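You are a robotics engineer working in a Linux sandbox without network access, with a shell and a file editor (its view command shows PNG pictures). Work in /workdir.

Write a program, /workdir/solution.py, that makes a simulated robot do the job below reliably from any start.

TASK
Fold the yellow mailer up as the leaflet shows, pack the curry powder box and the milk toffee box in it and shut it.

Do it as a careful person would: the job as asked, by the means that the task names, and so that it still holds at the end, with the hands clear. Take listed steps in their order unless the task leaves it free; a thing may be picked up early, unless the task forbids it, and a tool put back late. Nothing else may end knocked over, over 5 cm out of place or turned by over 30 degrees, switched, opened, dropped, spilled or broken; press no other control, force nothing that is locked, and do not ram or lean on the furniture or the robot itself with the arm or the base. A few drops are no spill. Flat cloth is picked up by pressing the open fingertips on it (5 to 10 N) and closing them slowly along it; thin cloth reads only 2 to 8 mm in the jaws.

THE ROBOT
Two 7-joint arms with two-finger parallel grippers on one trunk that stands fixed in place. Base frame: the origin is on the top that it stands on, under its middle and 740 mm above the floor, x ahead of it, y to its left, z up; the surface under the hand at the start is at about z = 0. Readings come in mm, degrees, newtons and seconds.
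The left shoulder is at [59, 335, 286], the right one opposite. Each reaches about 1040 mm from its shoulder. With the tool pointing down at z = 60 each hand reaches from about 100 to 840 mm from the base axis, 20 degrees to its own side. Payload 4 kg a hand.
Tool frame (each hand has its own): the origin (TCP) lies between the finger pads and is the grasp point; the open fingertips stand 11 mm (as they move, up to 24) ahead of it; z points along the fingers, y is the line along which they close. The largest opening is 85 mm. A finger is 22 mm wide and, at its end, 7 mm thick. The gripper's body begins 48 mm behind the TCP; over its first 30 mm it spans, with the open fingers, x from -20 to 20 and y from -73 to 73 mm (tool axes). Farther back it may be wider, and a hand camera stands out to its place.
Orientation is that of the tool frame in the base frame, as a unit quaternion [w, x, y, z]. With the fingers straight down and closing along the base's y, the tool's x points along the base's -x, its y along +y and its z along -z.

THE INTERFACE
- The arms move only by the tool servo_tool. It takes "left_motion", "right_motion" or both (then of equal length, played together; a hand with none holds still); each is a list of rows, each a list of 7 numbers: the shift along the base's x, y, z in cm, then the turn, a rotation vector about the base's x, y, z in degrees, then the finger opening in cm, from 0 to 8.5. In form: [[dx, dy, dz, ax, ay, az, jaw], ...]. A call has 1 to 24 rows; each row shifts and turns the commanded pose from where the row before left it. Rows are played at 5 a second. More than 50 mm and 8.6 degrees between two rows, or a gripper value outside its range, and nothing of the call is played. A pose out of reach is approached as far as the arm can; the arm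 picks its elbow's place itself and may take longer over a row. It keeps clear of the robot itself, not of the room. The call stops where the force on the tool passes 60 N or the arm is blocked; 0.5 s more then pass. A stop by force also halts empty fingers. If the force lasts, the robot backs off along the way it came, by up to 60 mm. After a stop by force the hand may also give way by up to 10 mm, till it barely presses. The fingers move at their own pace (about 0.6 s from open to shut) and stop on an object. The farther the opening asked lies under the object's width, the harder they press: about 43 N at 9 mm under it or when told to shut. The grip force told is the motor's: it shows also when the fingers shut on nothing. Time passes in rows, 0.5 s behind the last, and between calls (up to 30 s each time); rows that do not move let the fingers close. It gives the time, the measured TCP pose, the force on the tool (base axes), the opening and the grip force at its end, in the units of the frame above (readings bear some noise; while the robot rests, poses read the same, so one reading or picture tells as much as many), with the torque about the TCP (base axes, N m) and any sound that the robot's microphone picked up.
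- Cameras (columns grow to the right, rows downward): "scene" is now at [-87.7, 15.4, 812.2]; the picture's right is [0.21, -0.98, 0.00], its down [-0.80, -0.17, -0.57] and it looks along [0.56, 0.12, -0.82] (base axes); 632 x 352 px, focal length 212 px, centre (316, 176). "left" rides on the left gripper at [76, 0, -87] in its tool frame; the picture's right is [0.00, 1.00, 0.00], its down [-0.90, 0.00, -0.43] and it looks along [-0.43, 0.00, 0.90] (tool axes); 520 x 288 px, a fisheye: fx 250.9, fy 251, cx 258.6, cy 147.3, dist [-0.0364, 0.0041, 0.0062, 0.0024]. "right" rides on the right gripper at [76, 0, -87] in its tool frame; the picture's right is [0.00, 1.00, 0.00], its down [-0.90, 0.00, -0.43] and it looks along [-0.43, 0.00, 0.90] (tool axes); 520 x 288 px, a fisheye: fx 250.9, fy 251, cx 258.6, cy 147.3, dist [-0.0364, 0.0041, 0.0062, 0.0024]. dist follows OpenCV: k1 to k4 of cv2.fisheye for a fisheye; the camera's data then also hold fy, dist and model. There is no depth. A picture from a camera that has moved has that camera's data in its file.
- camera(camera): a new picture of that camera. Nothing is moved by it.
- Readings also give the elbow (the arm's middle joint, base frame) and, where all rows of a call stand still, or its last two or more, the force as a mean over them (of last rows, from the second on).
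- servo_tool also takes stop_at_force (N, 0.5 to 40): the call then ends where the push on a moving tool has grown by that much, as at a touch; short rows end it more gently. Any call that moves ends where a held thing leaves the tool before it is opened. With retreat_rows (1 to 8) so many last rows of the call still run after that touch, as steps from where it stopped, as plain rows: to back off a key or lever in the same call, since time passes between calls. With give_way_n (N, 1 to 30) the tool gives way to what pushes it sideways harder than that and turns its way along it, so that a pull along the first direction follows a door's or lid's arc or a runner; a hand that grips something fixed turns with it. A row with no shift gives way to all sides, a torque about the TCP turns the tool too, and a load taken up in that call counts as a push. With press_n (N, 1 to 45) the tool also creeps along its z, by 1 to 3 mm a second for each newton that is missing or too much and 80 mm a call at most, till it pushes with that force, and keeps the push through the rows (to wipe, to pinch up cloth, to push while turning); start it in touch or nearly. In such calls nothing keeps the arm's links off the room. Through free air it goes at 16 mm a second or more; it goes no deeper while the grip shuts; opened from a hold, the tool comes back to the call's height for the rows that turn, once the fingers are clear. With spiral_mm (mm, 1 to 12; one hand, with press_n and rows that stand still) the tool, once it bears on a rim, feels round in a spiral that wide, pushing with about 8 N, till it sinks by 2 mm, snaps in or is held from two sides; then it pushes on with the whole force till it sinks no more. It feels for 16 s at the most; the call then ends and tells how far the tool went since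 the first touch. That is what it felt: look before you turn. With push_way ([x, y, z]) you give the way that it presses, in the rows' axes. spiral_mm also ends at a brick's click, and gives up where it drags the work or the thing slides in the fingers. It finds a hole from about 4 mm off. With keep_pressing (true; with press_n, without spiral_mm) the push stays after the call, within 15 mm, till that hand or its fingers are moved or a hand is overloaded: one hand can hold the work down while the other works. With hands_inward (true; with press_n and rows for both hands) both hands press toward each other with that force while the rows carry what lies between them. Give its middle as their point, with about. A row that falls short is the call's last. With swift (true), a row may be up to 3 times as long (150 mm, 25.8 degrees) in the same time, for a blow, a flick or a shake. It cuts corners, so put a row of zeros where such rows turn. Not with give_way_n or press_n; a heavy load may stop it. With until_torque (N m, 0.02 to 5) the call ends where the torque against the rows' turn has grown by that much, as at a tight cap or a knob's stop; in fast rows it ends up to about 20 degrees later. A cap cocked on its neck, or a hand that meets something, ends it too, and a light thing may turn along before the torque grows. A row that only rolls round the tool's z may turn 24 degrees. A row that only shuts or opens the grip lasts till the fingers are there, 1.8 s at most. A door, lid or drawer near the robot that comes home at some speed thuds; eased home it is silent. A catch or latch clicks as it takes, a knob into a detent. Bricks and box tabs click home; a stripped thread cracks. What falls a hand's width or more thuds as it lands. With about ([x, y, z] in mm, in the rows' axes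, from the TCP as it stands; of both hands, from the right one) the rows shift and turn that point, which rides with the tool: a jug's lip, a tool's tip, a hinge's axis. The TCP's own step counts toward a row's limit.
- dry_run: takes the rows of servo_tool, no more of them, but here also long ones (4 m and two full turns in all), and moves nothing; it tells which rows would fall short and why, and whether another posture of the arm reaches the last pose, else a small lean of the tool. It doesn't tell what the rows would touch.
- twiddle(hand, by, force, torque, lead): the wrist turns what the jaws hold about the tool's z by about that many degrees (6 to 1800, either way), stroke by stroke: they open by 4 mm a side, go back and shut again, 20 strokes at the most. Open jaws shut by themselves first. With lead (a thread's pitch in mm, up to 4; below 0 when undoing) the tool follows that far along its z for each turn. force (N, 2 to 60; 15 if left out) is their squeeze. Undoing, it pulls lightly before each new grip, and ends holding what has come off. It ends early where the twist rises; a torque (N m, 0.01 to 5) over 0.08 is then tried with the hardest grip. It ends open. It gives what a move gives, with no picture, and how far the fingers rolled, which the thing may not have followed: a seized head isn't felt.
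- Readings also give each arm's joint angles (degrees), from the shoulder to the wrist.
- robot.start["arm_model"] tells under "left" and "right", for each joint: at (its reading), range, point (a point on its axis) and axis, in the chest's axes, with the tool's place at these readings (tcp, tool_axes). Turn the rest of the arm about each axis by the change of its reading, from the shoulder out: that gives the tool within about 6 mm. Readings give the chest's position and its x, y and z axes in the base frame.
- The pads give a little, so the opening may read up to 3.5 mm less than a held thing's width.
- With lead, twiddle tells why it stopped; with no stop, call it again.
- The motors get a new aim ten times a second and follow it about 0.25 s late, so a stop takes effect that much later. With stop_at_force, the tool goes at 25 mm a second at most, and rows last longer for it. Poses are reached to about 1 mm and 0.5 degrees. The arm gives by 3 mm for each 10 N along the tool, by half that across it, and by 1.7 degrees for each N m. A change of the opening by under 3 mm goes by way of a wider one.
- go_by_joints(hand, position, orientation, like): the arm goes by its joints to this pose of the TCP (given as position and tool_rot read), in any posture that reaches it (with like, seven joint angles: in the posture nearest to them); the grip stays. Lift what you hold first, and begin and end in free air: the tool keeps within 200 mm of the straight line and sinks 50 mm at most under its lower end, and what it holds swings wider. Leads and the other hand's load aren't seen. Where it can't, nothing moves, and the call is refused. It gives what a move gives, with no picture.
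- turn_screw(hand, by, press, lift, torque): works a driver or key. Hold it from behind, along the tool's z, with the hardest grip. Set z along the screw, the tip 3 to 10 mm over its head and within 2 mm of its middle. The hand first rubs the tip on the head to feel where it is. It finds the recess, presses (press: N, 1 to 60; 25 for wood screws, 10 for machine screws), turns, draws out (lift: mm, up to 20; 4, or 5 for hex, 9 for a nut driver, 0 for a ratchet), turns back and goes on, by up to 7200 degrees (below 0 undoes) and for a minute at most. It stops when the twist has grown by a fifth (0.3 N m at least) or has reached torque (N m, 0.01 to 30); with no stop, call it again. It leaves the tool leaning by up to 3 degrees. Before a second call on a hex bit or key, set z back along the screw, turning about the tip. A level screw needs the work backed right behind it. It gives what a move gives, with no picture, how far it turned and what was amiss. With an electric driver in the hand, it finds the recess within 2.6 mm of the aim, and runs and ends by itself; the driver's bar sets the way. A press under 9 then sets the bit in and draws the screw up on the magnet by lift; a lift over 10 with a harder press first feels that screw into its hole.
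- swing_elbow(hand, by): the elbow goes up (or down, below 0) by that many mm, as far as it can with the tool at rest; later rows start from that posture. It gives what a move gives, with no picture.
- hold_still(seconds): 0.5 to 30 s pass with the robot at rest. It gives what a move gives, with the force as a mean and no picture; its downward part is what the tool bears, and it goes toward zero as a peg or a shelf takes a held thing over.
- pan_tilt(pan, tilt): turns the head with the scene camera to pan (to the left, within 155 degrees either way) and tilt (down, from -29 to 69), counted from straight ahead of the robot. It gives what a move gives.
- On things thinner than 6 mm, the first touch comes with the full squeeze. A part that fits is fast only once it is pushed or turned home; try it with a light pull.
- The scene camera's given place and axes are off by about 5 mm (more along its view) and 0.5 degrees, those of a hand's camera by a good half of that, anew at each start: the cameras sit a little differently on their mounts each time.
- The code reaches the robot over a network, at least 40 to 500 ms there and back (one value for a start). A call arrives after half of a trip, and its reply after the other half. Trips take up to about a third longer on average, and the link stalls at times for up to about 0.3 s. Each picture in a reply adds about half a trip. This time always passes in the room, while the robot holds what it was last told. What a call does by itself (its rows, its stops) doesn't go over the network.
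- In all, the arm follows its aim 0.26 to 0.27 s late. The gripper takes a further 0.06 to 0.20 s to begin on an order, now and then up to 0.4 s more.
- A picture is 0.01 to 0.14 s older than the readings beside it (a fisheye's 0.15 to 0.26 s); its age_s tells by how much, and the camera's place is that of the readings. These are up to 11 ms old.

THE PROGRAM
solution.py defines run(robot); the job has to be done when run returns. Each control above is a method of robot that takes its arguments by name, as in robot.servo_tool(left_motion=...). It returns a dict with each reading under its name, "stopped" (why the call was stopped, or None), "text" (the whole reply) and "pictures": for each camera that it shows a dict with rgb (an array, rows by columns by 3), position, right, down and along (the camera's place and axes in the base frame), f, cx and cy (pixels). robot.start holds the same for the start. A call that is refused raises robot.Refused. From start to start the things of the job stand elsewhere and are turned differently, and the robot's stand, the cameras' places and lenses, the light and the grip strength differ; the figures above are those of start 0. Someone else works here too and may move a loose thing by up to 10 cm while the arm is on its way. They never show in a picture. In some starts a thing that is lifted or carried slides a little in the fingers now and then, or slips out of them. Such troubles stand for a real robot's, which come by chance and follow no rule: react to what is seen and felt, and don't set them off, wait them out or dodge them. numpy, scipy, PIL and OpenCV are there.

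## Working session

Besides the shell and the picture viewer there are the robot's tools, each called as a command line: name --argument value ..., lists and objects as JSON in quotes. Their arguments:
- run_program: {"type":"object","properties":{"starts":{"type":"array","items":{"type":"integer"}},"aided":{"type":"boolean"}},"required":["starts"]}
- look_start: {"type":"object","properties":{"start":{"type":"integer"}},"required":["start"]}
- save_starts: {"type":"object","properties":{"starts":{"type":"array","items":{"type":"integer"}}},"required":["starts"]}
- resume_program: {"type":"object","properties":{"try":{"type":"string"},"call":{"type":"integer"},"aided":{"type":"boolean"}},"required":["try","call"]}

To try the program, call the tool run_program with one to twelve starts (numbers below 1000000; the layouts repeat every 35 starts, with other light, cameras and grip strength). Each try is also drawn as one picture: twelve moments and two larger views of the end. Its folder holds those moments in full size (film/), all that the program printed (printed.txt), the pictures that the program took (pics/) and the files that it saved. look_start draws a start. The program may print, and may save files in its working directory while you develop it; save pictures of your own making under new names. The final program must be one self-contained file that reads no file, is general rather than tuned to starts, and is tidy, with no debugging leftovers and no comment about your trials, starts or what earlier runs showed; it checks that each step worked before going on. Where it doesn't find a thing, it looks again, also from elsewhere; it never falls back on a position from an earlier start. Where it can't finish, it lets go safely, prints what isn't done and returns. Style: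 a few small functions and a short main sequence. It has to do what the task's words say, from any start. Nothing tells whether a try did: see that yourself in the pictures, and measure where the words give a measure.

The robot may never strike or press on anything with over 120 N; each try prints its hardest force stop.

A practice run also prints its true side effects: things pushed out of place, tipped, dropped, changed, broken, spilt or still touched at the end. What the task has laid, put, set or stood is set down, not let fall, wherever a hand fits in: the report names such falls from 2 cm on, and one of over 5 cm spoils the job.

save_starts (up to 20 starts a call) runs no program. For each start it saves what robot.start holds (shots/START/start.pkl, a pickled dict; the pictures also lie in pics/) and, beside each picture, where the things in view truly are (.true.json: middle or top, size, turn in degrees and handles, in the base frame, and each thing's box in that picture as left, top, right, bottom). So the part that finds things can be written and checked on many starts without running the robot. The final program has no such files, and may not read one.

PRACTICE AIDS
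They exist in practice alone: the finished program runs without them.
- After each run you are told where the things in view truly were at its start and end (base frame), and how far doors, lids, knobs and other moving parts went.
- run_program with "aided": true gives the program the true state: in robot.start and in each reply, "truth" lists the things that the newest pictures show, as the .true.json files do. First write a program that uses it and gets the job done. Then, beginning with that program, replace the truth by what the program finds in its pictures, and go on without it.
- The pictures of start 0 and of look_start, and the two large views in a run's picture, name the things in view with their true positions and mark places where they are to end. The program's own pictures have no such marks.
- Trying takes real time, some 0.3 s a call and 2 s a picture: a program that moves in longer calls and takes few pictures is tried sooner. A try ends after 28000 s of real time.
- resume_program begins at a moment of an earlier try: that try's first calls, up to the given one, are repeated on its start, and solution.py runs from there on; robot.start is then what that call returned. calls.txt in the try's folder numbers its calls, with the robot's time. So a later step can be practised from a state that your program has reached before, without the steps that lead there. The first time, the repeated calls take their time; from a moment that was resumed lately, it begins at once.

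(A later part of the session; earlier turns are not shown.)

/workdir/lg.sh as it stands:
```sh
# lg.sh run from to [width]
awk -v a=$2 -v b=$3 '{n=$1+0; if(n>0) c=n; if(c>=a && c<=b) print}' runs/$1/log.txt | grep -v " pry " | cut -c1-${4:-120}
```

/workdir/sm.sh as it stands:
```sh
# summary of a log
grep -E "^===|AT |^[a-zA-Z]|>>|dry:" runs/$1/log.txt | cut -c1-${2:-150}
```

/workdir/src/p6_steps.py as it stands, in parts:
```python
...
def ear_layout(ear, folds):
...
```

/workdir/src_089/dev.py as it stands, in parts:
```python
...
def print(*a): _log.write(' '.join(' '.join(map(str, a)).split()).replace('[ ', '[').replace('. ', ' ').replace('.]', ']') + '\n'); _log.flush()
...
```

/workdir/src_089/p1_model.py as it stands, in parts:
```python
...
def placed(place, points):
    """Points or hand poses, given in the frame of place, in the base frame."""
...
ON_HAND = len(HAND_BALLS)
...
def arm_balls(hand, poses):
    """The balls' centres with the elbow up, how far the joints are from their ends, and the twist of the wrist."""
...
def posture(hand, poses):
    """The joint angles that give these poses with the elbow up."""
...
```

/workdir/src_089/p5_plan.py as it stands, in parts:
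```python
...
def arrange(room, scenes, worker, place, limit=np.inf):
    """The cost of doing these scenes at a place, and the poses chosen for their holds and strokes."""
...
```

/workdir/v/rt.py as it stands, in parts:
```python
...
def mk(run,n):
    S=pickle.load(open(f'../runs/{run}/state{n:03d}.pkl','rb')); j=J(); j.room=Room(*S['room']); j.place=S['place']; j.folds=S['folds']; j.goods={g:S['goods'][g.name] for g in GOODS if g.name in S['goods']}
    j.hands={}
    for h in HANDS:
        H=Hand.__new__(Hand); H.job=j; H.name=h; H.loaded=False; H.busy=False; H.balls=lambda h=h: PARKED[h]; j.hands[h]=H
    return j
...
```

```bash
cd /workdir; for s in 35 55 44; do echo "#### $s"; grep -n -B9 -A8 "slipped out" runs/089_start$s/log.txt | cut -d- -f2- | cut -c1-110; done; echo; ls runs/089_start35 | grep -v "pkl" ; head -c 1200 runs/089_start35/calls.txt
```

```text
#### 35
899 pick_up L[342 147 17] f[0 0 -0] |
901 pick_up L[342 146 19] f[0 1 -1] j53.1 |
902 rows L[346 9 65] f[0 0 1] j42.4 |
903 rows L[333 -72 90] f[-0 0 0] j42.4 |
907 check_held L[35 -1 132] f[1 -1 0] j42.4 |
913 look_round |
915 look_round |
917 look_round |
920 GOOD curry [180 21 128] M [346 115] moved inf e(-3.0,-2.1)
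315:packing: the curry powder box slipped out of the fingers
929 LOOK [418 297 211] F=87 B=86 fe+=90 be+=90 o+=90 t+=82 i+=97 fe-=90 be-=90 w-=-5 o-=90 t-=82 i-=97 | v2 s0
934 pinch_front L[-0 -52 30] f[-0 0 2] j2.8 | t+=89
935 slide L[14 -107 30] f[-0 -0 -0] j2.8 | m[14 -55 0 0]
937 slide L[0 -52 83] f[-1 -0 0] j49.9 | m[1 -1 0 0]
947 LOOK [378 336 211] F=88 B=86 fe+=90 be+=90 o+=90 t+=82 i+=97 fe-=90 be-=90 o-=90 t-=82 i-=97 | v2 s0.77 0s
947 AT pack packing [378 336 211] left [-15 0 270] t=1814 cpu=2
952 GOOD curry [184 20 128] M [329 173] moved 4 e(0.7,0.1)
955 pick_up L[329 173 15] f[-0 1 0] |
#### 55
840 AT pack packing [400 340 210] left [-15 0 270] t=1849 cpu=1
845 GOOD curry [682 239 129] M [-194 229] moved 1 e(-1.7,1.4)
849 pick_up L[-194 228 16] f[0 -1 0] |
851 pick_up L[-194 228 19] f[0 -1 -1] j52.8 |
856 check_held L[35 1 132] f[1 0 1] j42.3 |
862 look_round |
864 look_round |
866 look_round |
869 GOOD curry [700 288 142] M [-233 196] moved inf e(-2.9,-0.4)
288:packing: the curry powder box slipped out of the fingers
878 LOOK [400 340 210] F=89 B=85 fe+=90 be+=90 o+=90 t+=82 i+=97 fe-=90 be-=90 w-=-6 o-=90 t-=82 i-=97 | v2 s0
883 pinch_front L[0 -51 30] f[-0 1 1] j2.7 |
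884 slide L[54 -38 30] f[-0 0 2] j2.7 | m[55 14 -0 0]
886 slide L[-1 -52 83] f[-0 -0 1] j50.1 | m[0 -1 -0 0]
896 LOOK [360 302 210] F=89 B=85 fe+=90 be+=90 o+=90 t+=82 i+=97 fe-=90 be-=90 w-=-6 o-=90 t-=82 i-=97 | v2 s0
896 AT pack packing [360 302 210] left [-15 0 270] t=1963 cpu=2
901 GOOD curry [702 287 142] M [-289 184] moved 2 e(-1.0,0.5)
904 pick_up L[-288 184 17] f[0 -0 1] |
#### 44
507 GOOD milk [138 125 132] M [-332 102] moved 1 e(-0.4,-1.8)
511 pick_up R[-333 103 11] f[0 -1 -0] |
513 pick_up R[-334 102 14] f[1 1 -1] j48.2 |
514 put_aside R[-360 63 45] f[0 0 -1] j36.4 |
515 put_aside R[-361 62 45] f[-0 -0 -0] j36.4 |
516 put_aside R[-392 28 45] f[-0 -0 0] j36.4 |
517 put_aside R[-427 -1 27] f[-0 0 -0] j36.4 |
518 check_held R[-427 -1 66] f[-0 -1 0] j36.4 |
519 GOOD milk [162 91 131] M [-355 67] moved 99 e(0.1,-1.7)
177:folding an ear: the milk toffee box slipped out of the fingers
520 let_go R[-428 -1 72] f[-0 -1 -0] j36.4 |
521 let_go R[-427 -1 92] f[-0 0 1] j36.4 |
536 LOOK [352 400 -291] F=76 B=67 L=12 fe+=87 be+=89 fe-=77 be-=-11 | v2 s0.79 2s e(-0.5,0.4,0.0)
545 GOOD milk [162 93 132] M [-355 66] moved 2 e(1.2,-2.7)
549 pick_up R[-356 65 13] f[0 1 1] |
551 pick_up R[-356 66 15] f[1 0 -1] j48.2 |
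552 put_aside R[-377 41 47] f[0 -0 -1] j48.2 |
553 put_aside R[-402 17 47] f[-1 0 -0] j48.2 |

calls.txt
film
film.png
log.txt
pics
printed.txt
solution.py
1 0.6 s camera
2 3.5 s go_by_joints
3 6.8 s go_by_joints
4 10.1 s go_by_joints
5 13.9 s go_by_joints
6 17.7 s go_by_joints
7 21.8 s go_by_joints
8 25.8 s go_by_joints
9 27.8 s pan_tilt
10 27.9 s camera
11 30.2 s pan_tilt
12 30.3 s camera
13 32.0 s pan_tilt
14 32.0 s camera
15 32.1 s camera
16 32.2 s camera
17 35.1 s go_by_joints
18 38.1 s go_by_joints
19 39.3 s go_by_joints
20 39.4 s camera
21 39.4 s camera
22 42.5 s go_by_joints
23 45.6 s go_by_joints
24 48.6 s go_by_joints
25 48.6 s camera
26 52.8 s go_by_joints
27 56.9 s go_by_joints
28 61.0 s go_by_joints
29 61.0 s camera
30 77.1 s go_by_joints
31 82.9 s go_by_joints
32 84.8 s go_by_joints
33 84.8 s camera
34 86.0 s go_by_joints
35 87.0 s go_by_joints
36 88.2 s go_by_joints
37 90.1 s servo_tool
38 92.1 s servo_tool
39 93.0 s servo_tool
40 96.8 s go_by_joints
41 99.0 s go_by_joints
42 101.2 s go_by_joints
43 103.6 s servo_tool
44 104.8 s go_by_joints
45 107.2 s servo_tool
46 109.6 s go_by_joints
47 111.4 s servo_tool
48 113.2 s servo_tool
49 114.2 s servo_tool
50 116.2 s go_by_joints
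51 118.0 s go_by_joints
52 119.2 s servo_tool
53 123.0 s go_by_joints
54 126.8 s go_by_joints
55 128.9 s go_by_joints
56 130.6 s go_by_joints
57 13
```

```bash
cd /workdir; echo "#### 54"; grep -n -B8 -A62 "lid jammed" runs/089_start54/log.txt | cut -d- -f2- | cut -c1-150 | grep -v " rows \|nudge\| touch "
```

```text
#### 54
1555 LOOK [323 -385 -1] F=90 B=83 T=44 fe+=90 be+=90 w+=98 o+=89 t+=82 i+=97 fe-=90 be-=90 w-=99 o-=89 t-=82 i-=97 | v1 s0.86 0s e(-0.7,-0.2,0.4)
1560 shut_lid R[0 -7 93] f[0 0 6] j57.8 | T=116 B=91 L=39 m[-1 2 0 0]
1561 shut_lid R[0 -7 92] f[-0 -0 4] j57.6 |
1562 shut_lid R[0 97 196] f[-0 -1 0] j59.2 | L=17 i-=91 T=68 m[2 1 9 0]
507:shutting the lid: the lid jammed
1563 let_go L[-0 66 22] f[0 0 0] |
1564 let_go L[-1 63 86] f[0 -2 -3] |
after shutting the lid: the left hand fell short: there is no free way
1581 LOOK [326 -384 8] F=92 B=84 L=29 T=58 fe+=90 be+=90 w+=97 o+=89 t+=82 i+=97 fe-=90 be-=90 w-=100 o-=89 t-=82 i-=97 | v2 s0.70 1s e(-0.5,-0.0,-0.2
1589 travel R[-0 -51 76][-0 -0 -0] j31.7 | T=100 L=26 m[-6 32 2 0]
1590 pinch_front R[0 -51 30] f[-1 -0 1] | T=68 L=19 m[-6 53 1 0]
shutting the lid: the fingers missed the front wall
1591 let_go R[-0 -51 36] f[-0 -0 -0] |
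1592 let_go R[-1 -52 87] f[0 0 -0] |
1602 LOOK [312 -332 9] F=89 B=90 L=20 T=67 fe+=90 be+=90 w+=98 o+=89 t+=82 i+=97 fe-=90 be-=90 w-=99 o-=89 t-=82 i-=97 | v2 s0.81 4s e(-0.2,0.2,-0.3)
1604 travel R[-0 -52 77][0 -0 0] j32.4 | T=80 L=15 m[8 43 10 0]
1606 pinch_front R[-1 -50 29] f[-0 -0 -0] | T=68 L=18 m[7 50 9 0]
shutting the lid: the fingers missed the front wall
1607 let_go R[0 -50 35] f[1 1 -0] |
1608 let_go R[-1 -51 86] f[-0 1 1] |
1618 LOOK [311 -281 18] F=89 B=91 L=18 T=66 fe+=90 be+=90 w+=98 o+=89 t+=82 i+=97 fe-=90 be-=90 w-=99 o-=89 t-=82 i-=97 | v2 s0.79 4s e(-0.7,-1.0,0.2)
1620 travel R[0 -52 76][-0 -0 0] j33.3 | T=75 L=12 m[4 21 0 7]
1622 pinch_front R[-0 -51 31] f[0 2 9] j35.0 | F=83 t+=87 B=83 L=5 m[4 7 0 10]
1623 slide R[25 -46 33] f[-3 -1 10] j33.4 | L=10 T=67 m[9 1 25 0]
1625 slide R[-1 -51 81] f[0 0 0] j50.0 | T=57 m[7 -4 -4 0]
1635 LOOK [319 -277 44] F=83 B=82 L=11 T=55 fe+=90 be+=90 w+=98 o+=89 t+=82 i+=97 fe-=90 be-=90 w-=99 o-=89 t-=82 i-=97 | v2 s0.74 1s e(-0.6,-1.3,-0.2
1639 pinch_front R[0 -53 31] f[-0 -0 2] j3.0 | F=90
1640 slide R[-3 -49 31] f[1 -0 7] j3.4 | m[-7 2 4 0]
1642 slide R[2 -50 82] f[1 -0 0] j50.4 | m[0 -1 0 0]
1652 LOOK [311 -279 48] F=90 B=83 L=9 T=55 fe+=90 be+=90 w+=98 o+=89 t+=82 i+=97 fe-=90 be-=90 w-=99 o-=89 t-=82 i-=97 | v2 s0.76 2s e(-0.7,-1.6,0.3)
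1652 AT shut lid [311 -279 48] 1 right [40 30 90] [0 32 0] [0 0 0] [0 -20 270] t=3543 cpu=7
1662 shut_lid L[-0 63 14] f[-0 0 0] |
1684 LOOK [313 -280 48] F=91 B=83 L=9 T=56 fe+=90 be+=90 w+=98 o+=89 t+=82 i+=97 fe-=90 be-=90 w-=99 o-=89 t-=82 i-=97 | v1 s0.76 0s e(-1.0,-0.2,0.1)
1689 shut_lid R[1 -12 79] f[1 -2 6] j53.0 | T=113 B=89 L=62 t-=86 i+=93 m[-0 2 0 0]
1690 shut_lid R[0 -16 70] f[2 -2 9] j61.6 | L=78 T=100
1693 shut_lid R[-1 -15 92] f[-1 -1 -0] j58.9 |
1699 press_lid R[0 -23 89] f[-1 -0 -0] |
1700 let_go L[-1 64 20] f[0 -0 -0] |
1701 let_go L[-1 63 84] f[-0 0 0] |
1716 LOOK [311 -279 47] F=91 B=91 L=91 T=88 fe+=90 be+=90 w+=98 o+=89 t+=82 i+=97 fe-=90 be-=90 w-=99 o-=89 t-=82 i-=97 | v2 s0.80 0s e(-1.2,-0.8,-0.2
END cpu 195
```

```bash
cd /workdir; echo "#### 51"; grep -n -B10 -A6 "joint 7 at its end (1 is at the" runs/089_start51/log.txt | cut -d- -f2- | cut -c1-150 | head -70; echo "### 41";  grep -n -B10 -A6 "ear jammed" runs/089_start41/log.txt | cut -d- -f2- | cut -c1-150
```

```text
#### 51
357 slide L[-107 -20 31] f[1 0 -0] j3.0 | m[-82 25 -30 0]
359 slide L[-0 -52 84] f[1 -0 0] j50.0 | m[-1 -1 -0 0]
369 LOOK [420 303 32] F=90 B=68 L=10 fe+=86 be+=88 fe-=-40 be-=-11 | v2 s0.91 0s e(1.0,-0.7,-0.3)
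369 AT fold ear [420 303 32] ('back ear', -1) right [20 10 0] [-31 -6 -145] t=793 cpu=3
386 LOOK [421 303 32] F=90 B=68 L=10 fe+=89 be+=90 fe-=-40 be-=-11 | v3 s0.89 2s e(-0.0,-0.5,-0.4)
395 hold_down L[35 -8 13] f[-0 -0 -1] |
396 touch L[35 -8 7] f[-0 1 2] |
404 LOOK [421 304 32] F=90 B=67 L=11 fe+=89 be+=90 fe-=-40 be-=-11 | v1 s0.92 0s e(-0.7,-0.2,-0.3)
409 rows R[-155 97 24] f[-1 -0 -0] |
410 fold_ear R[-101 33 27] f[-2 -1 0] | be-=81 B=74
134:>> right hand out of reach, approached as far as the arm can: row 15 (row 15: joint 7 at its end (1 is at the shoulder); short by 5.0 mm and 4.0 d
411 fold_ear R[-102 34 26] f[-2 0 -0] |
136:>> right hand out of reach, approached as far as the arm can: row 1 (row 1: joint 7 at its end (1 is at the shoulder); short by 4.0 mm and 4.0 deg
412 fold_ear R[-103 34 26] f[-1 1 1] | be-=78
138:>> right hand out of reach, approached as far as the arm can: row 1 (row 1: joint 7 at its end (1 is at the shoulder); short by 5.0 mm and 4.0 deg
413 fold_ear R[-103 34 26] f[-1 1 0] |
140:>> right hand out of reach, approached as far as the arm can: row 1 (row 1: joint 7 at its end (1 is at the shoulder); short by 5.0 mm and 5.0 deg
414 fold_ear R[-103 34 26] f[-1 1 1] |
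142:>> right hand out of reach, approached as far as the arm can: row 1 (row 1: joint 7 at its end (1 is at the shoulder); short by 5.0 mm and 4.0 deg
415 fold_ear R[-103 34 26] f[-1 -0 -0] |
144:>> right hand out of reach, approached as far as the arm can: row 1 (row 1: joint 7 at its end (1 is at the shoulder); short by 5.0 mm and 4.0 deg
416 fold_ear R[-103 34 26] f[-1 1 0] |
146:>> right hand out of reach, approached as far as the arm can: row 1 (row 1: joint 7 at its end (1 is at the shoulder); short by 5.0 mm and 4.0 deg
147:folding an ear: the right hand fell short: joint 7 at its end (1 is at the shoulder)
417 let_go L[36 -9 6] f[-0 -0 15] |
418 let_go L[35 -8 78] f[0 1 1] | be-=52 m[20 -3 4 0]
419 let_go R[-103 33 32] f[-0 -0 -0] | be-=48 m[23 -4 5 0]
420 let_go R[-103 33 38] f[-0 -0 1] | m[25 -4 5 0]
152:>> right hand out of reach, approached as far as the arm can: row 1 (row 1: joint 7 at its end (1 is at the shoulder); short by 20.0 mm and 0.0 de
421 let_go R[-103 33 98] f[-1 0 -0] | be-=43 m[39 34 -19 0]
437 LOOK [437 353 13] F=90 B=74 L=11 fe+=89 be+=90 fe-=-40 be-=43 | v2 s0.84 6s e(-0.6,-0.0,-0.2)
446 pinch_front L[1 -51 31] f[0 0 -1] j2.8 |
447 slide L[-14 -36 31] f[-1 1 0] j2.8 | m[-41 8 30 0]
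449 slide L[-1 -52 83] f[-0 -0 -2] j50.1 | m[-2 0 -0 0]
459 LOOK [394 351 43] F=90 B=74 L=10 fe+=86 be+=88 fe-=-40 be-=42 | v2 s0.90 0s e(1.1,-0.1,-0.2)
459 AT fold ear [394 351 43] ('back ear', -1) right [20 0 0] [-31 -6 -145] t=1024 cpu=4
464 hold_down L[35 -8 13] f[-1 0 0] |
465 touch L[36 -9 7] f[-0 1 2] |
467 grip L[36 -9 6] f[-3 5 31] | F=88
473 LOOK [396 352 43] F=87 B=74 L=10 fe+=86 be+=88 fe-=-40 be-=43 | v1 s0.90 0s e(0.3,-0.3,-0.2)
478 rows R[-155 90 24] f[1 0 -0] |
479 fold_ear R[-109 40 25] f[-1 -0 -0] | be-=64
166:>> right hand out of reach, approached as far as the arm can: row 13 (row 13: joint 7 at its end (1 is at the shoulder); short by 5.0 mm and 4.0 d
480 fold_ear R[-109 40 25] f[-0 -0 -0] |
168:>> right hand out of reach, approached as far as the arm can: row 1 (row 1: joint 7 at its end (1 is at the shoulder); short by 5.0 mm and 4.0 deg
481 fold_ear R[-109 40 25] f[-0 0 -0] |
170:>> right hand out of reach, approached as far as the arm can: row 1 (row 1: joint 7 at its end (1 is at the shoulder); short by 5.0 mm and 4.0 deg
482 fold_ear R[-109 40 25] f[-1 0 -1] |
172:>> right hand out of reach, approached as far as the arm can: row 1 (row 1: joint 7 at its end (1 is at the shoulder); short by 5.0 mm and 4.0 deg
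483 fold_ear R[-109 40 25] f[-0 -1 -1] |
174:>> right hand out of reach, approached as far as the arm can: row 1 (row 1: joint 7 at its end (1 is at the shoulder); short by 5.0 mm and 4.0 deg
484 fold_ear R[-109 40 25] f[0 0 -1] |
176:>> right hand out of reach, approached as far as the arm can: row 1 (row 1: joint 7 at its end (1 is at the shoulder); short by 5.0 mm and 4.0 deg
485 fold_ear R[-109 40 25] f[-1 0 0] |
178:>> right hand out of reach, approached as far as the arm can: row 1 (row 1: joint 7 at its end (1 is at the shoulder); short by 5.0 mm and 4.0 deg
179:folding an ear: the right hand fell short: joint 7 at its end (1 is at the shoulder)
486 let_go L[35 -9 6] f[-2 2 16] |
487 let_go L[34 -8 79] f[0 -0 -0] | be-=53 m[8 -2 1 0]
488 let_go R[-109 40 31] f[0 -0 1] | be-=49 m[12 -4 2 0]
489 let_go R[-109 40 39] f[0 0 -1] | be-=46
184:>> right hand out of reach, approached as far as the arm can: row 1 (row 1: joint 7 at its end (1 is at the shoulder); short by 20.0 mm and 0.0 de
490 let_go R[-109 41 99] f[0 1 -0] | be-=42 m[29 23 -17 0]
506 LOOK [401 389 26] F=82 B=75 L=11 fe+=86 be+=90 fe-=-36 be-=43 | v2 s0.76 9s e(-0.1,-0.2,-0.3) !F=88
515 pinch_front L[-1 -51 30] f[1 -0 -1] j2.9 |
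516 slide L[-9 -71 31] f[-0 1 -0] j2.9 | m[-35 -26 30 1]
518 slide L[1 -52 84] f[0 -0 0] j49.6 | m[1 -0 1 0]
528 LOOK [381 350 57] F=89 B=75 L=10 fe+=87 be+=90 fe-=-41 be-=43 | v2 s0.86 1s e(0.9,-0.8,0.3)
### 41
339 slide L[-2 -51 82] f[-0 -1 -0] j50.6 | m[0 -0 -0 0]
349 LOOK [465 387 -289] F=90 B=83 L=12 fe+=-41 be+=-10 fe-=-41 be-=-11 | v2 s0.93 0s e(1.3,0.3,-0.4)
349 AT fold ear [465 387 -289] ('front ear', 1) left [-30 0 225] [0 -25 270] t=645 cpu=7
358 hold_down R[-37 -9 14] f[-0 -0 1] |
359 touch R[-38 -8 8] f[-0 1 1] |
360 grip R[-36 -9 7] f[-6 1 14] | m[4 0 -0 0]
361 grip R[-33 -10 7] f[-11 3 30] | m[7 -1 -0 0]
366 LOOK [468 392 -289] F=90 B=82 L=13 fe+=-41 be+=-10 fe-=-41 be-=-11 | v1 s0.91 0s e(1.4,0.4,-0.5)
371 fold_ear L[99 -25 39] f[1 0 0] | fe+=96 F=84
372 fold_ear L[122 -109 14] f[0 -1 -1] | fe+=61
136:folding an ear: the ear jammed
373 let_go L[121 -109 21] f[-0 -0 0] |
374 let_go L[121 -108 82] f[0 -1 -1] |
375 let_go R[-38 -8 7] f[-5 0 23] |
376 let_go R[-42 -8 63] f[-0 -1 0] | m[-1 3 1 0]
391 LOOK [465 390 -288] F=83 B=82 L=12 fe+=64 be+=-10 fe-=-41 be-=-11 | v2 s0.89 1s e(1.1,0.6,-0.4)
396 pinch_front L[-1 -51 31] f[0 -0 -0] j2.8 | F=90 B=80
```

```bash
cd /workdir; cat v/rt.py v/t1.py; ./sm.sh 089_start51 | grep -v ">>" | sed -n 3,16p; ls runs/089_start51/*.pkl | grep state | head -30 | tr '\n' ' '
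```

```text
import sys; sys.path.insert(0,'..')
import pickle,glob,time,numpy as np, builtins as b
import solution as so
from solution import *
class J: pass
def mk(run,n):
    S=pickle.load(open(f'../runs/{run}/state{n:03d}.pkl','rb')); j=J(); j.room=Room(*S['room']); j.place=S['place']; j.folds=S['folds']; j.goods={g:S['goods'][g.name] for g in GOODS if g.name in S['goods']}
    j.hands={}
    for h in HANDS:
        H=Hand.__new__(Hand); H.job=j; H.name=h; H.loaded=False; H.busy=False; H.balls=lambda h=h: PARKED[h]; j.hands[h]=H
    return j
if __name__=='__main__':
    j=mk(sys.argv[1],int(sys.argv[2])); good=list(j.goods)[0]
    cost,hand,pose=best_pick(j,good,j.goods[good],True); hand.loaded=True
    c,ways=arrange(j.room,pack_layout(good,j.folds)[0],hand.name,j.place)
    start=pose+12*UP; start[6]=good.width-12; goal=placed(j.place,ways[0][0]); goal[6]=start[6]
    joints=posture(hand.name,start[None])[0]; b.print(start,goal,c,joints,posture(hand.name,goal[None]))
    sl=hand.route_slacks(330)
    for m in (20,35,50):
        knots,short=find_route(hand.name,joints,np.array([start,goal]),sl,m); b.print(short); b.print(knots)
        way=np.concatenate([np.linspace(a,c,6) for a,c in zip(knots,knots[1:])])[None]
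        ce=balls_on(hand.name,*limbs(hand.name,way),np.full((18,1),start[6])); b.print(ce[0,:,0].T); b.print(sl(ce)[:,0])
from rt import *
def test(run,n,change={},stepname=None):
    j=mk(run,n); j.folds.update(change); step=next_step(j.folds,j.goods); t=time.time()
    try: st=find_station(j.room,j.place,j.folds,{p:step.layout(p,j.folds) for p in step.parts},HANDS,[])
    except Trouble as e: b.print(run,n,step.name,e); return
    c,w=arrange(j.room,step.layout(st.part,j.folds)[0],st.worker,st.place)
    b.print(run,n,step.name,j.place,'->',st.place,'%.0f own %.0f'%(st.cost,c),st.part if not isinstance(st.part,Good) else '',st.worker,w[0][-1][0],*[x[0][3:6] for x in w],'%.0fs'%(time.time()-t),flush=True)
def ats(run,key):
    return [int(m[1]) for m in re.finditer(r'(\d+) AT '+key,open(f'../runs/{run}/log.txt').read())]
if __name__=='__main__':
  for run in ('086_start2','084_start13','086_start19','086_start0'):
    n=ats(run,'pack')[0]; test(run,n,{'lid':12,'back':85})
    j=mk(run,n)
    for s in SIDES:
      for ch in ({'tuck':43,('wing',1):92,('wing',-1):92,('wing',s):82,'lid':-1,'back':84},{'tuck':60,('wing',1):92,('wing',-1):92,('wing',s):82,'lid':-3,'back':88}):
        st=wing_layout(s,{**j.folds,**ch})[0][0]; b.print(s,ch['tuck'],'%.0f %.0f'%(st.hold.cost.min(),st.strokes[0].cost.min()),st.strokes[0].ways[st.strokes[0].cost.argmin()][[0,-1],3:6].ravel()) if run=='086_start2' else 0
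126 AT lift lid [477 361 55] -1 left [-10 -10 -90] [0 0 90] [0 25 0] t=272 cpu=4
204 AT fold wall [480 364 55] -1 left [-20 20 135] [10 25 90] t=414 cpu=0
269 AT fold ear [477 358 62] ('front ear', 1) left [-30 0 225] [0 -25 270] t=569 cpu=6
310 AT fold ear [479 362 62] ('back ear', 1) left [-20 0 225] [31 -6 325] t=660 cpu=0
369 AT fold ear [420 303 32] ('back ear', -1) right [20 10 0] [-31 -6 -145] t=793 cpu=3
folding an ear: the right hand fell short: joint 7 at its end (1 is at the shoulder)
459 AT fold ear [394 351 43] ('back ear', -1) right [20 0 0] [-31 -6 -145] t=1024 cpu=4
folding an ear: the right hand fell short: joint 7 at its end (1 is at the shoulder)
528 AT fold ear [381 350 57] ('back ear', -1) right [20 0 0] [-31 -6 -145] t=1196 cpu=4
591 AT fold ear [301 430 57] ('front ear', -1) right [10 10 0] [-5 -25 -90] t=1355 cpu=2
630 AT rais side [302 430 57] 1 left [-10 -10 225] [0 0 0] [25 0 270] t=1443 cpu=0
735 AT lock side [261 316 87] 1 left [0 -3 270] [25 -6 270] [0 -20 270] [0 -3 270] t=1661 cpu=3
807 AT rais side [399 299 207] -1 left [20 0 0] [0 0 180] [-25 0 -90] t=1819 cpu=5
872 AT lock side [399 302 207] -1 left [20 0 0] [-25 -6 -90] [0 -20 -90] t=1948 cpu=0
runs/089_start51/state029.pkl runs/089_start51/state091.pkl runs/089_start51/state1026.pkl runs/089_start51/state1045.pkl runs/089_start51/state1087.pkl runs/089_start51/state1106.pkl runs/089_start51/state1147.pkl runs/089_start51/state1166.pkl runs/089_start51/state1206.pkl runs/089_start51/state1225.pkl runs/089_start51/state126.pkl runs/089_start51/state204.pkl runs/089_start51/state251.pkl runs/089_start51/state269.pkl runs/089_start51/state310.pkl runs/089_start51/state351.pkl runs/089_start51/state369.pkl runs/089_start51/state437.pkl runs/089_start51/state459.pkl runs/089_start51/state506.pkl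 runs/089_start51/state528.pkl runs/089_start51/state569.pkl runs/089_start51/state591.pkl runs/089_start51/state630.pkl runs/089_start51/state690.pkl runs/089_start51/state735.pkl runs/089_start51/state789.pkl runs/089_start51/state807.pkl runs/089_start51/state872.pkl runs/089_start51/state927.pkl 
```

```bash
cd /workdir/v; cat > t5.py <<'E'
from rt import *
for n,hand in ((369,'right'),(459,'right'),(528,'right')):
    j=mk('089_start51',n); c,w=arrange(j.room,ear_layout(('back ear',-1),j.folds)[0],hand,j.place)
    P=placed(j.place,w[1]); ce,sl,tw=arm_balls(hand,P); b.print(n,'cost %.0f'%c,j.place); b.print(np.c_[posture(hand,P),tw,sl,ce[:,ON_HAND+3]])
E
python t5.py; cd ..; ./lg.sh 089_start51 529 556 130
```

```text
369 cost 142 [420. 303.  32.]
[[  84.   50.    0.   92.   58.   24.  111.  111.   59.   91.  -10.  557.]
 [  82.   51.    0.   89.   54.   24.  118.  118.   52.  104.   -5.  550.]
 [  75.   48.    0.  100.   98.    8.   82.   82.   32.  143.  -29.  568.]
 [  65.   48.    0.   96.  -40.   10. -110. -110.   60.  192.  -49.  570.]
 [  58.   53.    0.   77.  -29.   39.  -94.  -94.   76.  242.  -45.  537.]
 [  55.   59.    0.   65.  -28.   51.  -97.  -97.   73.  264.  -34.  505.]
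 [  56.   61.    0.   60.  -28.   53.  -98.  -98.   72.  267.  -25.  490.]]
459 cost 171 [394. 351.  43.]
[[ 84.  49.   0.  95.  62.  17. 118. 118.  52.  95. -14. 562.]
 [ 82.  51.   0.  90.  54.  17. 127. 127.  43. 106.  -8. 553.]
 [ 74.  49.   0.  98. 114.   1.  76.  76.  16. 149. -27. 564.]
 [ 65.  50.   0.  90. -42.  18. -99. -99.  71. 197. -39. 558.]
 [ 59.  58.   0.  67. -27.  47. -89. -89.  81. 241. -24. 512.]
 [ 58.  64.   0.  51. -26.  61. -93. -93.  58. 261.  -8. 469.]
 [ 59.  67.   0.  46. -26.  63. -94. -94.  43. 262.   1. 451.]]
528 cost 345 [381. 350.  57.]
[[  78.   45.    0.  106.  113.    6.   82.   82.   17.  122.  -40.  585.]
 [  77.   46.    0.  102.   81.    5.  115.  115.   49.  129.  -33.  576.]
 [  67.   47.    0.  103. -106.   10.  -47.  -47.   24.  179.  -47.  574.]
 [  60.   50.    0.   91.  -49.   26.  -76.  -76.   81.  221.  -52.  559.]
 [  57.   59.    0.   64.  -27.   55.  -75.  -75.   95.  254.  -26.  504.]
 [  57.   66.    0.   47.  -25.   69.  -81.  -81.   46.  268.   -6.  455.]
 [  58.   69.    0.   41.  -25.   71.  -83.  -83.   33.  267.    3.  438.]]
533 hold_down L[36 -9 13] f[-0 -0 -0] |
534 touch L[35 -9 7] f[0 0 1] |
542 LOOK [382 350 57] F=87 B=75 L=10 fe+=87 be+=90 fe-=-40 be-=43 | v1 s0.90 0s e(0.2,-0.3,0.4)
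549 fold_ear R[-57 48 26] f[-0 -1 1] | be-=170 B=63
550 fold_ear R[-57 33 25] f[-0 -0 0] | be-=150
551 fold_ear R[-67 32 81] f[-0 0 1] | be-=89
552 let_go L[35 -9 6] f[-1 2 17] |
553 let_go L[36 -8 79] f[0 -0 -1] |
```

```bash
cd /workdir; cat src/p2_room.py src/p3_see.py
```

```text
# ---------------------------------------------------------------- pictures and the room

def project(picture, points):
    """Pixel positions of points; those behind the camera land far outside."""
    local = (points - picture['position']) @ np.array([picture['right'], picture['down'], picture['along']]).T
    aside = norm(local[..., :2]) + 1e-9
    angle = np.minimum(np.arctan2(aside, local[..., 2]), 1.5)
    if picture.get('model') == 'fisheye':
        radius = angle * np.polyval([*picture['dist'][::-1], 1], angle ** 2)
    else:
        radius = np.tan(angle)
    focal = vec(picture['f'], picture.get('fy', picture['f']))
    return local[..., :2] * (radius / aside)[..., None] * focal + (picture['cx'], picture['cy'])


def sample(image, pixels, outside=np.nan):
    """The image's values at these pixel positions."""
    if not pixels.size:
        return np.zeros(pixels.shape[:-1] + image.shape[2:])
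    rows = np.reshape(pixels, (-1, pixels.shape[-2], 2)).astype(np.float32)
    values = cv2.remap(image.astype(np.float32, copy=False), rows, None, cv2.INTER_LINEAR, borderValue=(outside,) * 4)
    return values.reshape(pixels.shape[:-1] + image.shape[2:])


def with_colours(picture, camera):
    """The picture with its yellowness and redness, which change little with the light; NaN outside the lens."""
    r, g, b = cv2.GaussianBlur(picture['rgb'].astype(np.float32), (0, 0), 0.7).transpose(2, 0, 1)
    rows, columns = np.indices(r.shape)
    dark = np.hypot(columns - picture['cx'], rows - picture['cy']) > (255 if 'dist' in picture else 999)
    blind = np.where(dark, np.nan, 0).astype(np.float32)
    given = np.array([picture[key] for key in ('position', 'right', 'down', 'along')], float)
    return dict(picture, **dict(zip(('position', 'right', 'down', 'along'), given)), given=given, camera=camera,
                weight=3 if camera == 'scene' else 1, bright=r + g + b + blind, chroma=g - b + blind,
                yellow=(g - b) / (g + b + 10) + blind, red=(r - g) / (r + g + 10) + blind)


CELL = 10
CORNER = vec(-400, -900, 0)
GROUND = CORNER + CELL * np.stack([*np.indices((146, 181)), np.zeros((146, 181))], -1)
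TALL = 290  # what is taken for the height of things whose top can't be told
# The robot's own posts: x, y, radius and height.
POSTS = [(0, 0, 58, 60), (-45, 0, 62, 60), (10, 0, 50, 160), (-45, 0, 36, 900), (60, 330, 62, 340), (60, -330, 62, 340)]
YELLOW = 0.36


def lookup(grid, points):
    """A ground grid's values at these points."""
    index = np.rint((points[..., :grid.ndim] - CORNER[:grid.ndim]) / CELL).astype(int)
    return grid[tuple(np.moveaxis(np.clip(index, 0, np.array(grid.shape) - 1), -1, 0))]


def bare_wood(picture, known, contrast=np.inf):
    """Pixels that show the table top or the card: those that join, in like colour, ground cells known to be such."""
    pixels = project(picture, GROUND)
    redness = sample(picture['red'], pixels)[known]
    if np.isfinite(redness).sum() < 150:
        return np.zeros(picture['red'].shape, bool)
    excess = picture['red'] - np.nanpercentile(redness, 65)
    calm = ndimage.gaussian_gradient_magnitude(np.log(picture['bright'] + 30), 0.8) < contrast
    labels, count = ndimage.label(ndimage.binary_opening(calm & (excess > -0.05) & (excess < 0.08), iterations=2))
    on_known = ndimage.map_coordinates(labels, pixels[known].T[::-1], order=0)
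    return (labels > 0) & (np.bincount(on_known, minlength=count + 1) > 15)[labels]


def map_room(pictures, own):
    """The table is the hull of the wood; a thing on it may reach up to where a picture sees wood through it.

    Shiny things mirror the wood and only show by their rims. Whatever is seen near the points own is the job's."""
    near = (GROUND[..., 0] > 70) & (norm(GROUND) < 280)
    seen = sum(sample(bare_wood(p, near), project(p, GROUND), 0) > 0.5 for p in pictures if p['camera'] == 'scene')
    labels = ndimage.label(ndimage.binary_opening(seen > 0, iterations=2))[0]
    known = labels == np.bincount(labels[near & (labels > 0)]).argmax()
    hull = cv2.convexHull(cv2.findNonZero(known.astype(np.uint8)))
    table = cv2.fillConvexPoly(np.zeros(known.shape, np.uint8), hull, 1) > 0
    heights = np.where(ndimage.binary_erosion(table, iterations=3), TALL, 0)
    for picture in pictures:
        wood, eye = bare_wood(picture, known, 0.06), picture['position']
        for z in range(0, int(min(TALL, eye[2] - 30)), CELL):
            points = GROUND[heights > z] + z * Z
            on_table = lookup(table, eye + (points - eye) * eye[2] / (eye[2] - z))
            through = on_table & (sample(wood, project(picture, points), 0) > 0.5)
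            heights[heights > z] = np.where(through, z, heights[heights > z])
    heights[cKDTree(own[:, :2]).query(GROUND[..., :2])[0] < 30] = 0
    return Room(table, ndimage.grey_opening(heights, 2))


def distances(free):
    """For each cell how far it is from the cells that aren't free; negative within those."""
    return CELL * (ndimage.distance_transform_edt(free) - ndimage.distance_transform_edt(~free) - 0.5)


class Room:
    """Distances to the table's edge, to the things on it and to the robot's posts."""

    def __init__(self, table, heights):
        self.table, self.heights = table, heights
        self.unreached = {hand: [] for hand in HANDS}  # where a wrist has failed to get
        self.inside = distances(table)
        things, posts = heights.copy(), 0 * heights
        for x, y, radius, top in POSTS:
            off = norm(GROUND[..., :2] - (x, y))
            things[off < radius + 18] = 0
            posts[off < radius] = np.maximum(posts[off < radius], top)
        self.from_footprints = distances(things == 0)
        self.from_things, self.from_posts = (distances(tops[..., None] <= CELL * np.arange(75)) for tops in (things, posts))


# ---------------------------------------------------------------- seeing the mailer
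# A state is the mailer's place followed by the angles of its creases.

NAMES = list(PANELS)
SLOT = {name: 3 + i for i, name in enumerate(CREASES)}
CAMERAS = ('scene', *HANDS)
GOOD_SHARE = 0.68  # of the rim is found where the fit is right
REACHES = (14, 10, 7, 4, 3)  # how far from the model's rim the true one is looked for, round by round
MOUNT_DOUBT = np.repeat(vec(6, 0.6, 3.5, 0.35, 3.5, 0.35), 3)  # shift and turn of each camera on its mount
RIM, RIM_OUT = (np.concatenate([RIMS[name][i] for name in NAMES]) for i in (0, 1))
OWNER = np.concatenate([np.full(len(RIMS[name][0]), i) for i, name in enumerate(NAMES)])
FIRST = np.flatnonzero(np.diff(OWNER)) + 1
FOLD_RANGE = {'front': (0, 96), 'back': (0, 96), 'lid': (-12, 96), 'tuck': (-6, 96), 'front ear': (-48, 108),
              'back ear': (-30, 108), 'wing': (-24, 108), 'outer': (0, 90), 'top': (0, 90), 'inner': (0, 96)}
USUAL = [dict(zip((('outer', s), ('top', s), ('inner', s)), angles))
         for s in SIDES for angles in ((0, 0, 0), (42, 0, 18), (51, 30, 75), (60, 60, 25))]
USUAL += [{('outer', s): 90, ('top', s): 88, ('inner', s): 92, ('front ear', s): 90, ('back ear', s): 90} for s in SIDES]
USUAL += [dict(zip(('back', 'lid', 'tuck'), angles))
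          for angles in ((0, 0, 0), (0, 8, 0), (34, 16, 0), (77, 14, 0), (85, 50, 43), (90, 90, 88))]


def lineage(name):
    return [] if name is None else [name] + lineage(PANELS[name][0])


def panel_map():
    """Which panel each square mm of the flat blank belongs to."""
    owner = np.full((600, 600), -1, np.int16)
    for i, name in enumerate(NAMES):
        cv2.fillPoly(owner, [np.rint(vec(*PANELS[name][3])[:, ::-1] + 300).astype(np.int32)], i)
    return owner


PANEL_MAP = panel_map()
CARRIES = np.array([[crease in lineage(name) for crease in CREASES] for name in NAMES])
JOINED = np.array([[PANELS[a][0] == b or PANELS[b][0] == a for b in NAMES] + [False] for a in NAMES])


def panel_at(points):
    return PANEL_MAP[tuple(np.moveaxis(np.rint(points[..., :2] + 300).clip(0, 599).astype(int), -1, 0))]


CUT = ~JOINED[OWNER, panel_at(RIM + 1.6 * RIM_OUT)]


def frames_of(state):
    frames = panel_frames(dict(zip(CREASES, state[3:])), state)
    return (np.array([frames[name][i] for name in NAMES]) for i in (0, 1))


def mounted(picture, mounts):
    """The picture with its camera's place put right."""
    shift, tilt = mounts.reshape(3, 2, 3)[CAMERAS.index(picture['camera'])]
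    axes = picture['given'][1:]
    right, down, along = turn(tilt).T @ axes
    return dict(picture, position=picture['given'][0] + shift @ axes, right=right, down=down, along=along)


def with_robot(picture, balls):
    """The picture with a map of what speaks against card at each pixel; nothing does where the robot may hide it."""
    posts = [(x, y, z, radius) for x, y, radius, top in POSTS for z in range(30, min(top, 400), 40)]
    balls = np.r_[balls, posts]
    toward = balls[:, :3] - picture['position']
    size = (balls[:, 3] + 3) / norm(toward)
    across = unit(np.cross(toward, picture['right'] + 0.1))
    rings = heading(np.arange(0, 360, 30)) @ np.stack([across, unit(np.cross(toward, across))], 1)
    rings = project(picture, picture['position'] + unit(toward)[:, None] + rings * np.tan(np.arcsin(size.clip(0, 0.9)))[:, None, None])
    hidden = np.isnan(picture['yellow']).astype(np.uint8)
    for ring in rings[(size < 0.9) & (unit(toward) @ picture['along'] > 0.2)]:
        cv2.fillConvexPoly(hidden, np.rint(ring).astype(np.int32), 1)
    against = np.clip((YELLOW - np.nan_to_num(picture['yellow'])) / 0.08, -1, 1)
    return dict(picture, hidden=hidden, against=np.where(hidden, against.clip(max=0), against).astype(np.float32),
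                open_chroma=np.where(hidden & (against > 0), np.nan, picture['chroma']))


def card_depth(eye, points, R, shift):
    """How far behind each point the first card is that the line of sight meets; negative where the card hides it."""
    start, way = np.einsum('pji,pj->pi', R, eye - shift)[:, None], unit(points - eye) @ R
    distance = -start[..., 2] / (way[..., 2] + 1e-9)
    hit = (panel_at(start + distance[..., None] * way) == np.arange(len(R))[:, None]) & (distance > 0)
    return np.where(hit, distance, np.inf).min(0) - norm(points - eye)


def visible_rim(picture, R, shift):
    """The rim points at which the picture should show the yellow end, and the way out across the line of sight."""
    eye = picture['position']
    own_eye = np.einsum('pji,pj->pi', R, eye - shift)[OWNER]
    face = np.sign(own_eye[:, 2:]) * Z
    sight = unit(own_eye - RIM)
    out = unit(np.cross(np.cross(face, RIM_OUT), sight))
    points, out = (np.einsum('nij,nj->ni', R[OWNER], v) for v in (RIM + face, out))
    points += shift[OWNER]
    inside, outside = card_depth(eye, np.r_[points - 2 * out, points + 4 * out], R, shift).reshape(2, -1)
    against_room, dark_strip = np.isinf(outside) & (np.abs(sight[:, 2]) > 0.08), CUT & (dot(sight, RIM_OUT) > 0.3)
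    shown = (np.minimum(inside, outside) > -5) & (against_room | dark_strip)
    return np.flatnonzero(shown), points[shown], out[shown]


def find_edges(picture, points, out, reach):
    """Where, within reach of each point, the yellow ends: how far out, and how sharply; NaN if that can't be seen."""
    pixel = norm(points - picture['position']) / picture['f']
    count = int(2 * max(2, reach / np.median(pixel))) + 3
    steps = np.arange(-count, count + 1) / 2
    start = project(picture, points)
    pixels = start[:, None] + steps[:, None] * (project(picture, points + out * pixel[:, None]) - start)[:, None]
    chroma, against = sample(picture['open_chroma'], pixels), sample(picture['against'], pixels, 0)
    drop = (chroma[:, :-4] - chroma[:, 4:]) * (against[:, :-4] < 0.5)
    best = np.nan_to_num(drop[:, 1:-1] * (1 - 0.5 * (steps[3:-3] / steps[-3]) ** 2)).argmax(1) + 1
    before, peak, after = (drop[np.arange(len(best)), best + i] for i in (-1, 0, 1))
    offset = steps[2:-2][best] + np.clip((after - before) / (4 * np.maximum(1e-3, 2 * peak - before - after)), -0.5, 0.5)
    sharpness = peak / (np.abs(chroma[np.arange(len(best)), best]) + 15)
    return offset * pixel, np.where(np.isnan(chroma[:, count - 3:count + 4].sum(1) + offset), np.nan, sharpness)


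def misfit(pictures, state):
    """How badly a state fits: the area of card wrongly placed, less a reward for rims that are found."""
    R, shift = frames_of(state)
    outlines = np.einsum('nij,nj->ni', R[OWNER], RIM) + shift[OWNER]
    total = 0
    for picture in pictures:
        cover = np.zeros(picture['hidden'].shape, np.uint8)
        for outline in np.split(np.rint(project(picture, outlines).clip(-2000, 2000)).astype(np.int32), FIRST):
            cv2.fillPoly(cover, [outline], 1)
        total += cv2.mean(picture['against'], cover)[0] * cv2.countNonZero(cover) * picture['weight']
        if picture['camera'] != 'scene':
            _, points, out = visible_rim(picture, R, shift)
            offset, sharpness = find_edges(picture, points, out, 3)
            cells = project(picture, points + np.nan_to_num(offset)[:, None] * out) // 6 @ (1, 1000)
            total -= 200 * np.nansum(sharpness[np.unique(cells, return_index=True)[1]].clip(0.08, 0.28) - 0.18)
    return total


def rim_equations(picture, state, reach):
    """For the rim points in view: their panels, how far off they are, how sharp, and how the unknowns would move them."""
    R, shift = frames_of(state)
    index, points, out = visible_rim(picture, R, shift)
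    offset, sharpness = find_edges(picture, points, out, reach)
    hinges = np.einsum('pij,pj->pi', R[1:], [(*PANELS[name][1], 0) for name in CREASES]) + shift[1:]
    axes = np.einsum('pij,pj->pi', R[1:], [np.cross(PANELS[name][2], Z) for name in CREASES])
    moment = np.radians(np.cross(points, out))
    turning = moment @ np.r_[[Z], axes].T - out @ np.radians(np.cross(np.r_[[Z], axes], np.r_[shift[:1], hinges])).T
    turning[:, 1:] *= CARRIES[OWNER[index]]
    mounts = np.zeros((len(index), 3, 6))
    mounts[:, CAMERAS.index(picture['camera'])] = -np.c_[
        out @ picture['given'][1:].T, np.radians(np.cross(points - picture['position'], out)) @ picture['given'][1:].T]
    doubt = np.hypot(norm(points - picture['position']) / picture['f'], np.where(CUT[index], 1, 2))
    seen = ~np.isnan(sharpness)
    return [part[seen] for part in (OWNER[index], offset, sharpness, doubt, np.c_[out[:, :2], turning, mounts.reshape(-1, 18)])]


def settled(state):
    """Which creases can't move any more, being part of a locked side."""
    folds = dict(zip(CREASES, state[3:]))
    return np.array([name[0] in ('front ear', 'back ear', 'outer', 'top', 'inner') and locked(folds, name[1]) for name in CREASES])


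def refold(pictures, state, expected, creases):
    """Try these creases in their usual poses and at all angles, alone or with the next panel keeping its direction."""
    def cost(state):
        return misfit(pictures, state) + np.abs(state - expected)[3:].clip(max=30).sum() * 10

    def changed(change):
        return np.r_[state[:3], [change.get(name, angle) for name, angle in zip(CREASES, state[3:])]]

    state = min([state] + [changed(usual) for usual in USUAL if set(list(usual)[:3]) & set(creases)], key=cost)
    for name in creases:
        if settled(state)[CREASES.index(name)]:
            continue
        low, high = FOLD_RANGE[name if name in FOLD_RANGE else name[0]]
        follower = 'lid' if name == 'back' else ('inner', name[1]) if name[0] == 'outer' else None
        changes = [{name: angle} for angle in range(low, high + 1, 6)]
        if follower:
            changes += [{name: angle, follower: state[SLOT[follower]] + state[SLOT[name]] - angle}
                        for angle in state[SLOT[name]] + vec(-24, -16, -8, 8, 16, 24) if low <= angle <= high]
        state = min([state] + [changed(change) for change in changes], key=cost)
    return state


def search(pictures, state, radius):
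    """The state moved to the place, within radius, where the card covers the most yellow."""
    card = card_points(dict(zip(CREASES, state[3:])))[::3]
    low = GROUND[:, :, None] + CELL * np.arange(int(card[:, 2].max() / CELL) + 2)[:, None] * Z
    against = sum(sample(p['against'], project(p, low.reshape(len(low), -1, 3)), 0) for p in pictures).reshape(low.shape[:3])
    spots = GROUND[::2, ::2][(norm(GROUND[::2, ::2, :2] - state[:2]) < radius) & (against[::2, ::2].min(-1) < -0.5)]
    options = [state[:3]]
    for yaw in range(0, 360, 10) if len(spots) else ():
        cost = lookup(against.clip(-1, 1), spots[:, None] + placed((0, 0, yaw), card)).sum(-1)
        options.append(np.r_[spots[cost.argmin(), :2], state[2] + wrap(yaw - state[2])])

    def cost(place):
        return misfit(pictures, np.r_[place, state[3:]])

    def descend(place):
        for step in (12, 12, 6, 6, 3):
            for way in np.diag((1, 1, 0.4)) * step:
                place = min((place, place + way, place - way), key=cost)
        return place

    return np.r_[min(map(descend, sorted(options, key=cost)[:3]), key=cost), state[3:]]


def view_cost(folds, eyes):
    """How badly cameras at these points would see the mailer: panels edge-on, or an open lid from behind."""
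    cost = 0
    for name, (R, shift) in panel_frames(folds).items():
        facing = unit(eyes - R @ AREAS[name].mean(0) - shift) @ R[:, 2]
        cost += 300 * np.maximum(0, 0.2 - np.abs(facing))
        if name == 'lid' and folds['back'] + folds['lid'] < 125:
            cost += 200 * (facing < 0)
    return cost


class Eyes:
    """Fits the mailer's state to pictures, and learns on the way how the cameras sit on their mounts."""

    def __init__(self):
        self.mounts, self.certainty = np.zeros(18), np.diag(MOUNT_DOUBT ** -2)
        self.tried = set()  # the hands whose cameras have seen the mailer from several sides

    def refine(self, pictures, state, play, reaches):
        """Gauss-Newton on the rims, with the creases taken to be within play of where they are said to be."""
        prior, n = np.r_[state, self.mounts], len(state)
        guess, trust = prior.copy(), np.zeros((n + 18, n + 18))
        trust[:n, :n], trust[n:, n:] = np.diag(np.r_[20, 20, 10, np.where(settled(state), 0.1, play)] ** -2), self.certainty
        for reach in reaches:
            rows = [rim_equations(mounted(picture, guess[n:]), guess[:n], reach) for picture in pictures]
            panel, offset, sharpness, doubt, slopes = (np.concatenate(part) for part in zip(*rows))
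            change = np.zeros(n + 18)
            for _ in range(4):
                off = (offset - slopes @ change) / np.hypot(0.6 * doubt, reach / 4)
                weight = np.clip(sharpness / 0.12 - 1, 0, 1) / (1 + off ** 2) ** 2 / (doubt ** 2 + reach ** 2 / 8)
                information = trust + slopes.T * weight @ slopes
                change = np.linalg.solve(information, slopes.T @ (weight * offset) + trust @ (prior - guess))
            guess += change
        found = (sharpness > 0.16) & (np.abs(off) < 1.5)
        sharp = np.concatenate([np.full(len(row[0]), picture['camera'] != 'scene') for row, picture in zip(rows, pictures)])
        return Fit(guess[:n], guess[n:], np.linalg.inv(information),
                   *(np.bincount(panel[kind & sharp], minlength=len(NAMES)) for kind in (~found, found)))

    def fit(self, pictures, expected):
        """A thorough fit, which also finds creases that are far from what was expected."""
        fit = self.refine(pictures, expected, 6, REACHES)
        for _ in range(3):
            doubtful = [name for name, own, missed, found in zip(CREASES, CARRIES.T, fit.missed[1:], fit.found[1:])
                        if missed > 0.3 * found + 2 or found < 4 or fit.missed[own].sum() > 0.3 * fit.found[own].sum() + 2]
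            better = refold([mounted(picture, fit.mounts) for picture in pictures], fit.state, expected, doubtful)
            if np.array_equal(better, fit.state):
                break
            fit = self.refine(pictures, better, 6, (8, 5, 3, 3))
        return fit

    def find(self, pictures, expected, thorough):
        """The best fit; the mailer is searched for if it isn't seen where it was expected."""
        def fit_from(place):
            state = np.r_[place[:3], expected[3:]]
            return self.fit(pictures, state) if thorough else self.refine(pictures, state, 4, REACHES)

        near = self.refine(pictures, expected, 3, REACHES)
        fit = fit_from(near.state if near.share() > 0.5 else expected)
        if fit.share() < GOOD_SHARE:
            other = fit_from(search([mounted(picture, self.mounts) for picture in pictures], expected, 250))
            fit = other if other.share() > fit.share() + 0.05 + abs(other.state[2] - expected[2]) / 900 else fit
        return fit

    def learn(self, fit):
        self.mounts = fit.mounts
        self.certainty = np.linalg.inv(fit.spread[-18:, -18:] + np.diag(MOUNT_DOUBT / 30) ** 2)


class Fit(namedtuple('Fit', 'state mounts spread missed found')):
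    """A fitted state; missed and found count, by panel, the rim points that the hands' cameras should show."""

    def share(self):
        return self.found.sum() / (self.found.sum() + self.missed.sum() + 10)


# ---------------------------------------------------------------- seeing the goods

BORDER = 8  # a good's top is a pale label in a border of its own colour


def label_pattern(good, points):
    """Weights for points in a good's frame that add up to 1 on its border and to -1 on its label."""
    depth = np.minimum(good.length / 2 - np.abs(points[..., 0]), good.width / 2 - np.abs(points[..., 1]))
    border, label = (depth > 1) & (depth < BORDER), depth >= BORDER
    return (border / border.sum() - label / label.sum()).astype(np.float32)


def locate_good(good, picture, near, radius):
    """How well the picture shows a good within radius of near, by colour and by brightness, and its place."""
    tint = np.clip((picture['red'] - good.tint[0]) / (good.tint[1] - good.tint[0]), 0, 1)
    cues = np.dstack([np.nan_to_num(tint), -np.log(np.nan_to_num(picture['bright'], nan=200) + 20)])

    def grid(size, step):
        return np.stack(np.meshgrid(*[np.arange(-(size // step), size // step + 1) * float(step)] * 2), -1)

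    def seen(points):
        return sample(cues, project(picture, np.concatenate([points, np.full_like(points[..., :1], good.height)], -1)), 0)

    def score(contrasts):
        return np.sqrt(np.clip(contrasts, 0, (1, 0.6)).prod(-1))

    area, patch = near[:2] + grid(radius, 3), grid(54, 3)
    top = seen(area)
    scores = np.array([score(cv2.filter2D(top, -1, label_pattern(good, spun(patch, -yaw)))) for yaw in range(0, 180, 10)])
    yaw, *spot = np.unravel_index(scores.argmax(), scores.shape)
    place, patch = np.r_[area[tuple(spot)], 10 * yaw], grid(48, 1.5).reshape(-1, 2)
    weights = label_pattern(good, patch)
    for step in (3, 2, 1, 1, 0.5):
        places = place + step * np.array([(0, 0, 0), *NEIGHBOURS])
        scores = score(weights @ seen(places[:, None, :2] + spun(patch, places[:, 2:])))
        place = places[scores.argmax()]
    return scores.max(), place
```

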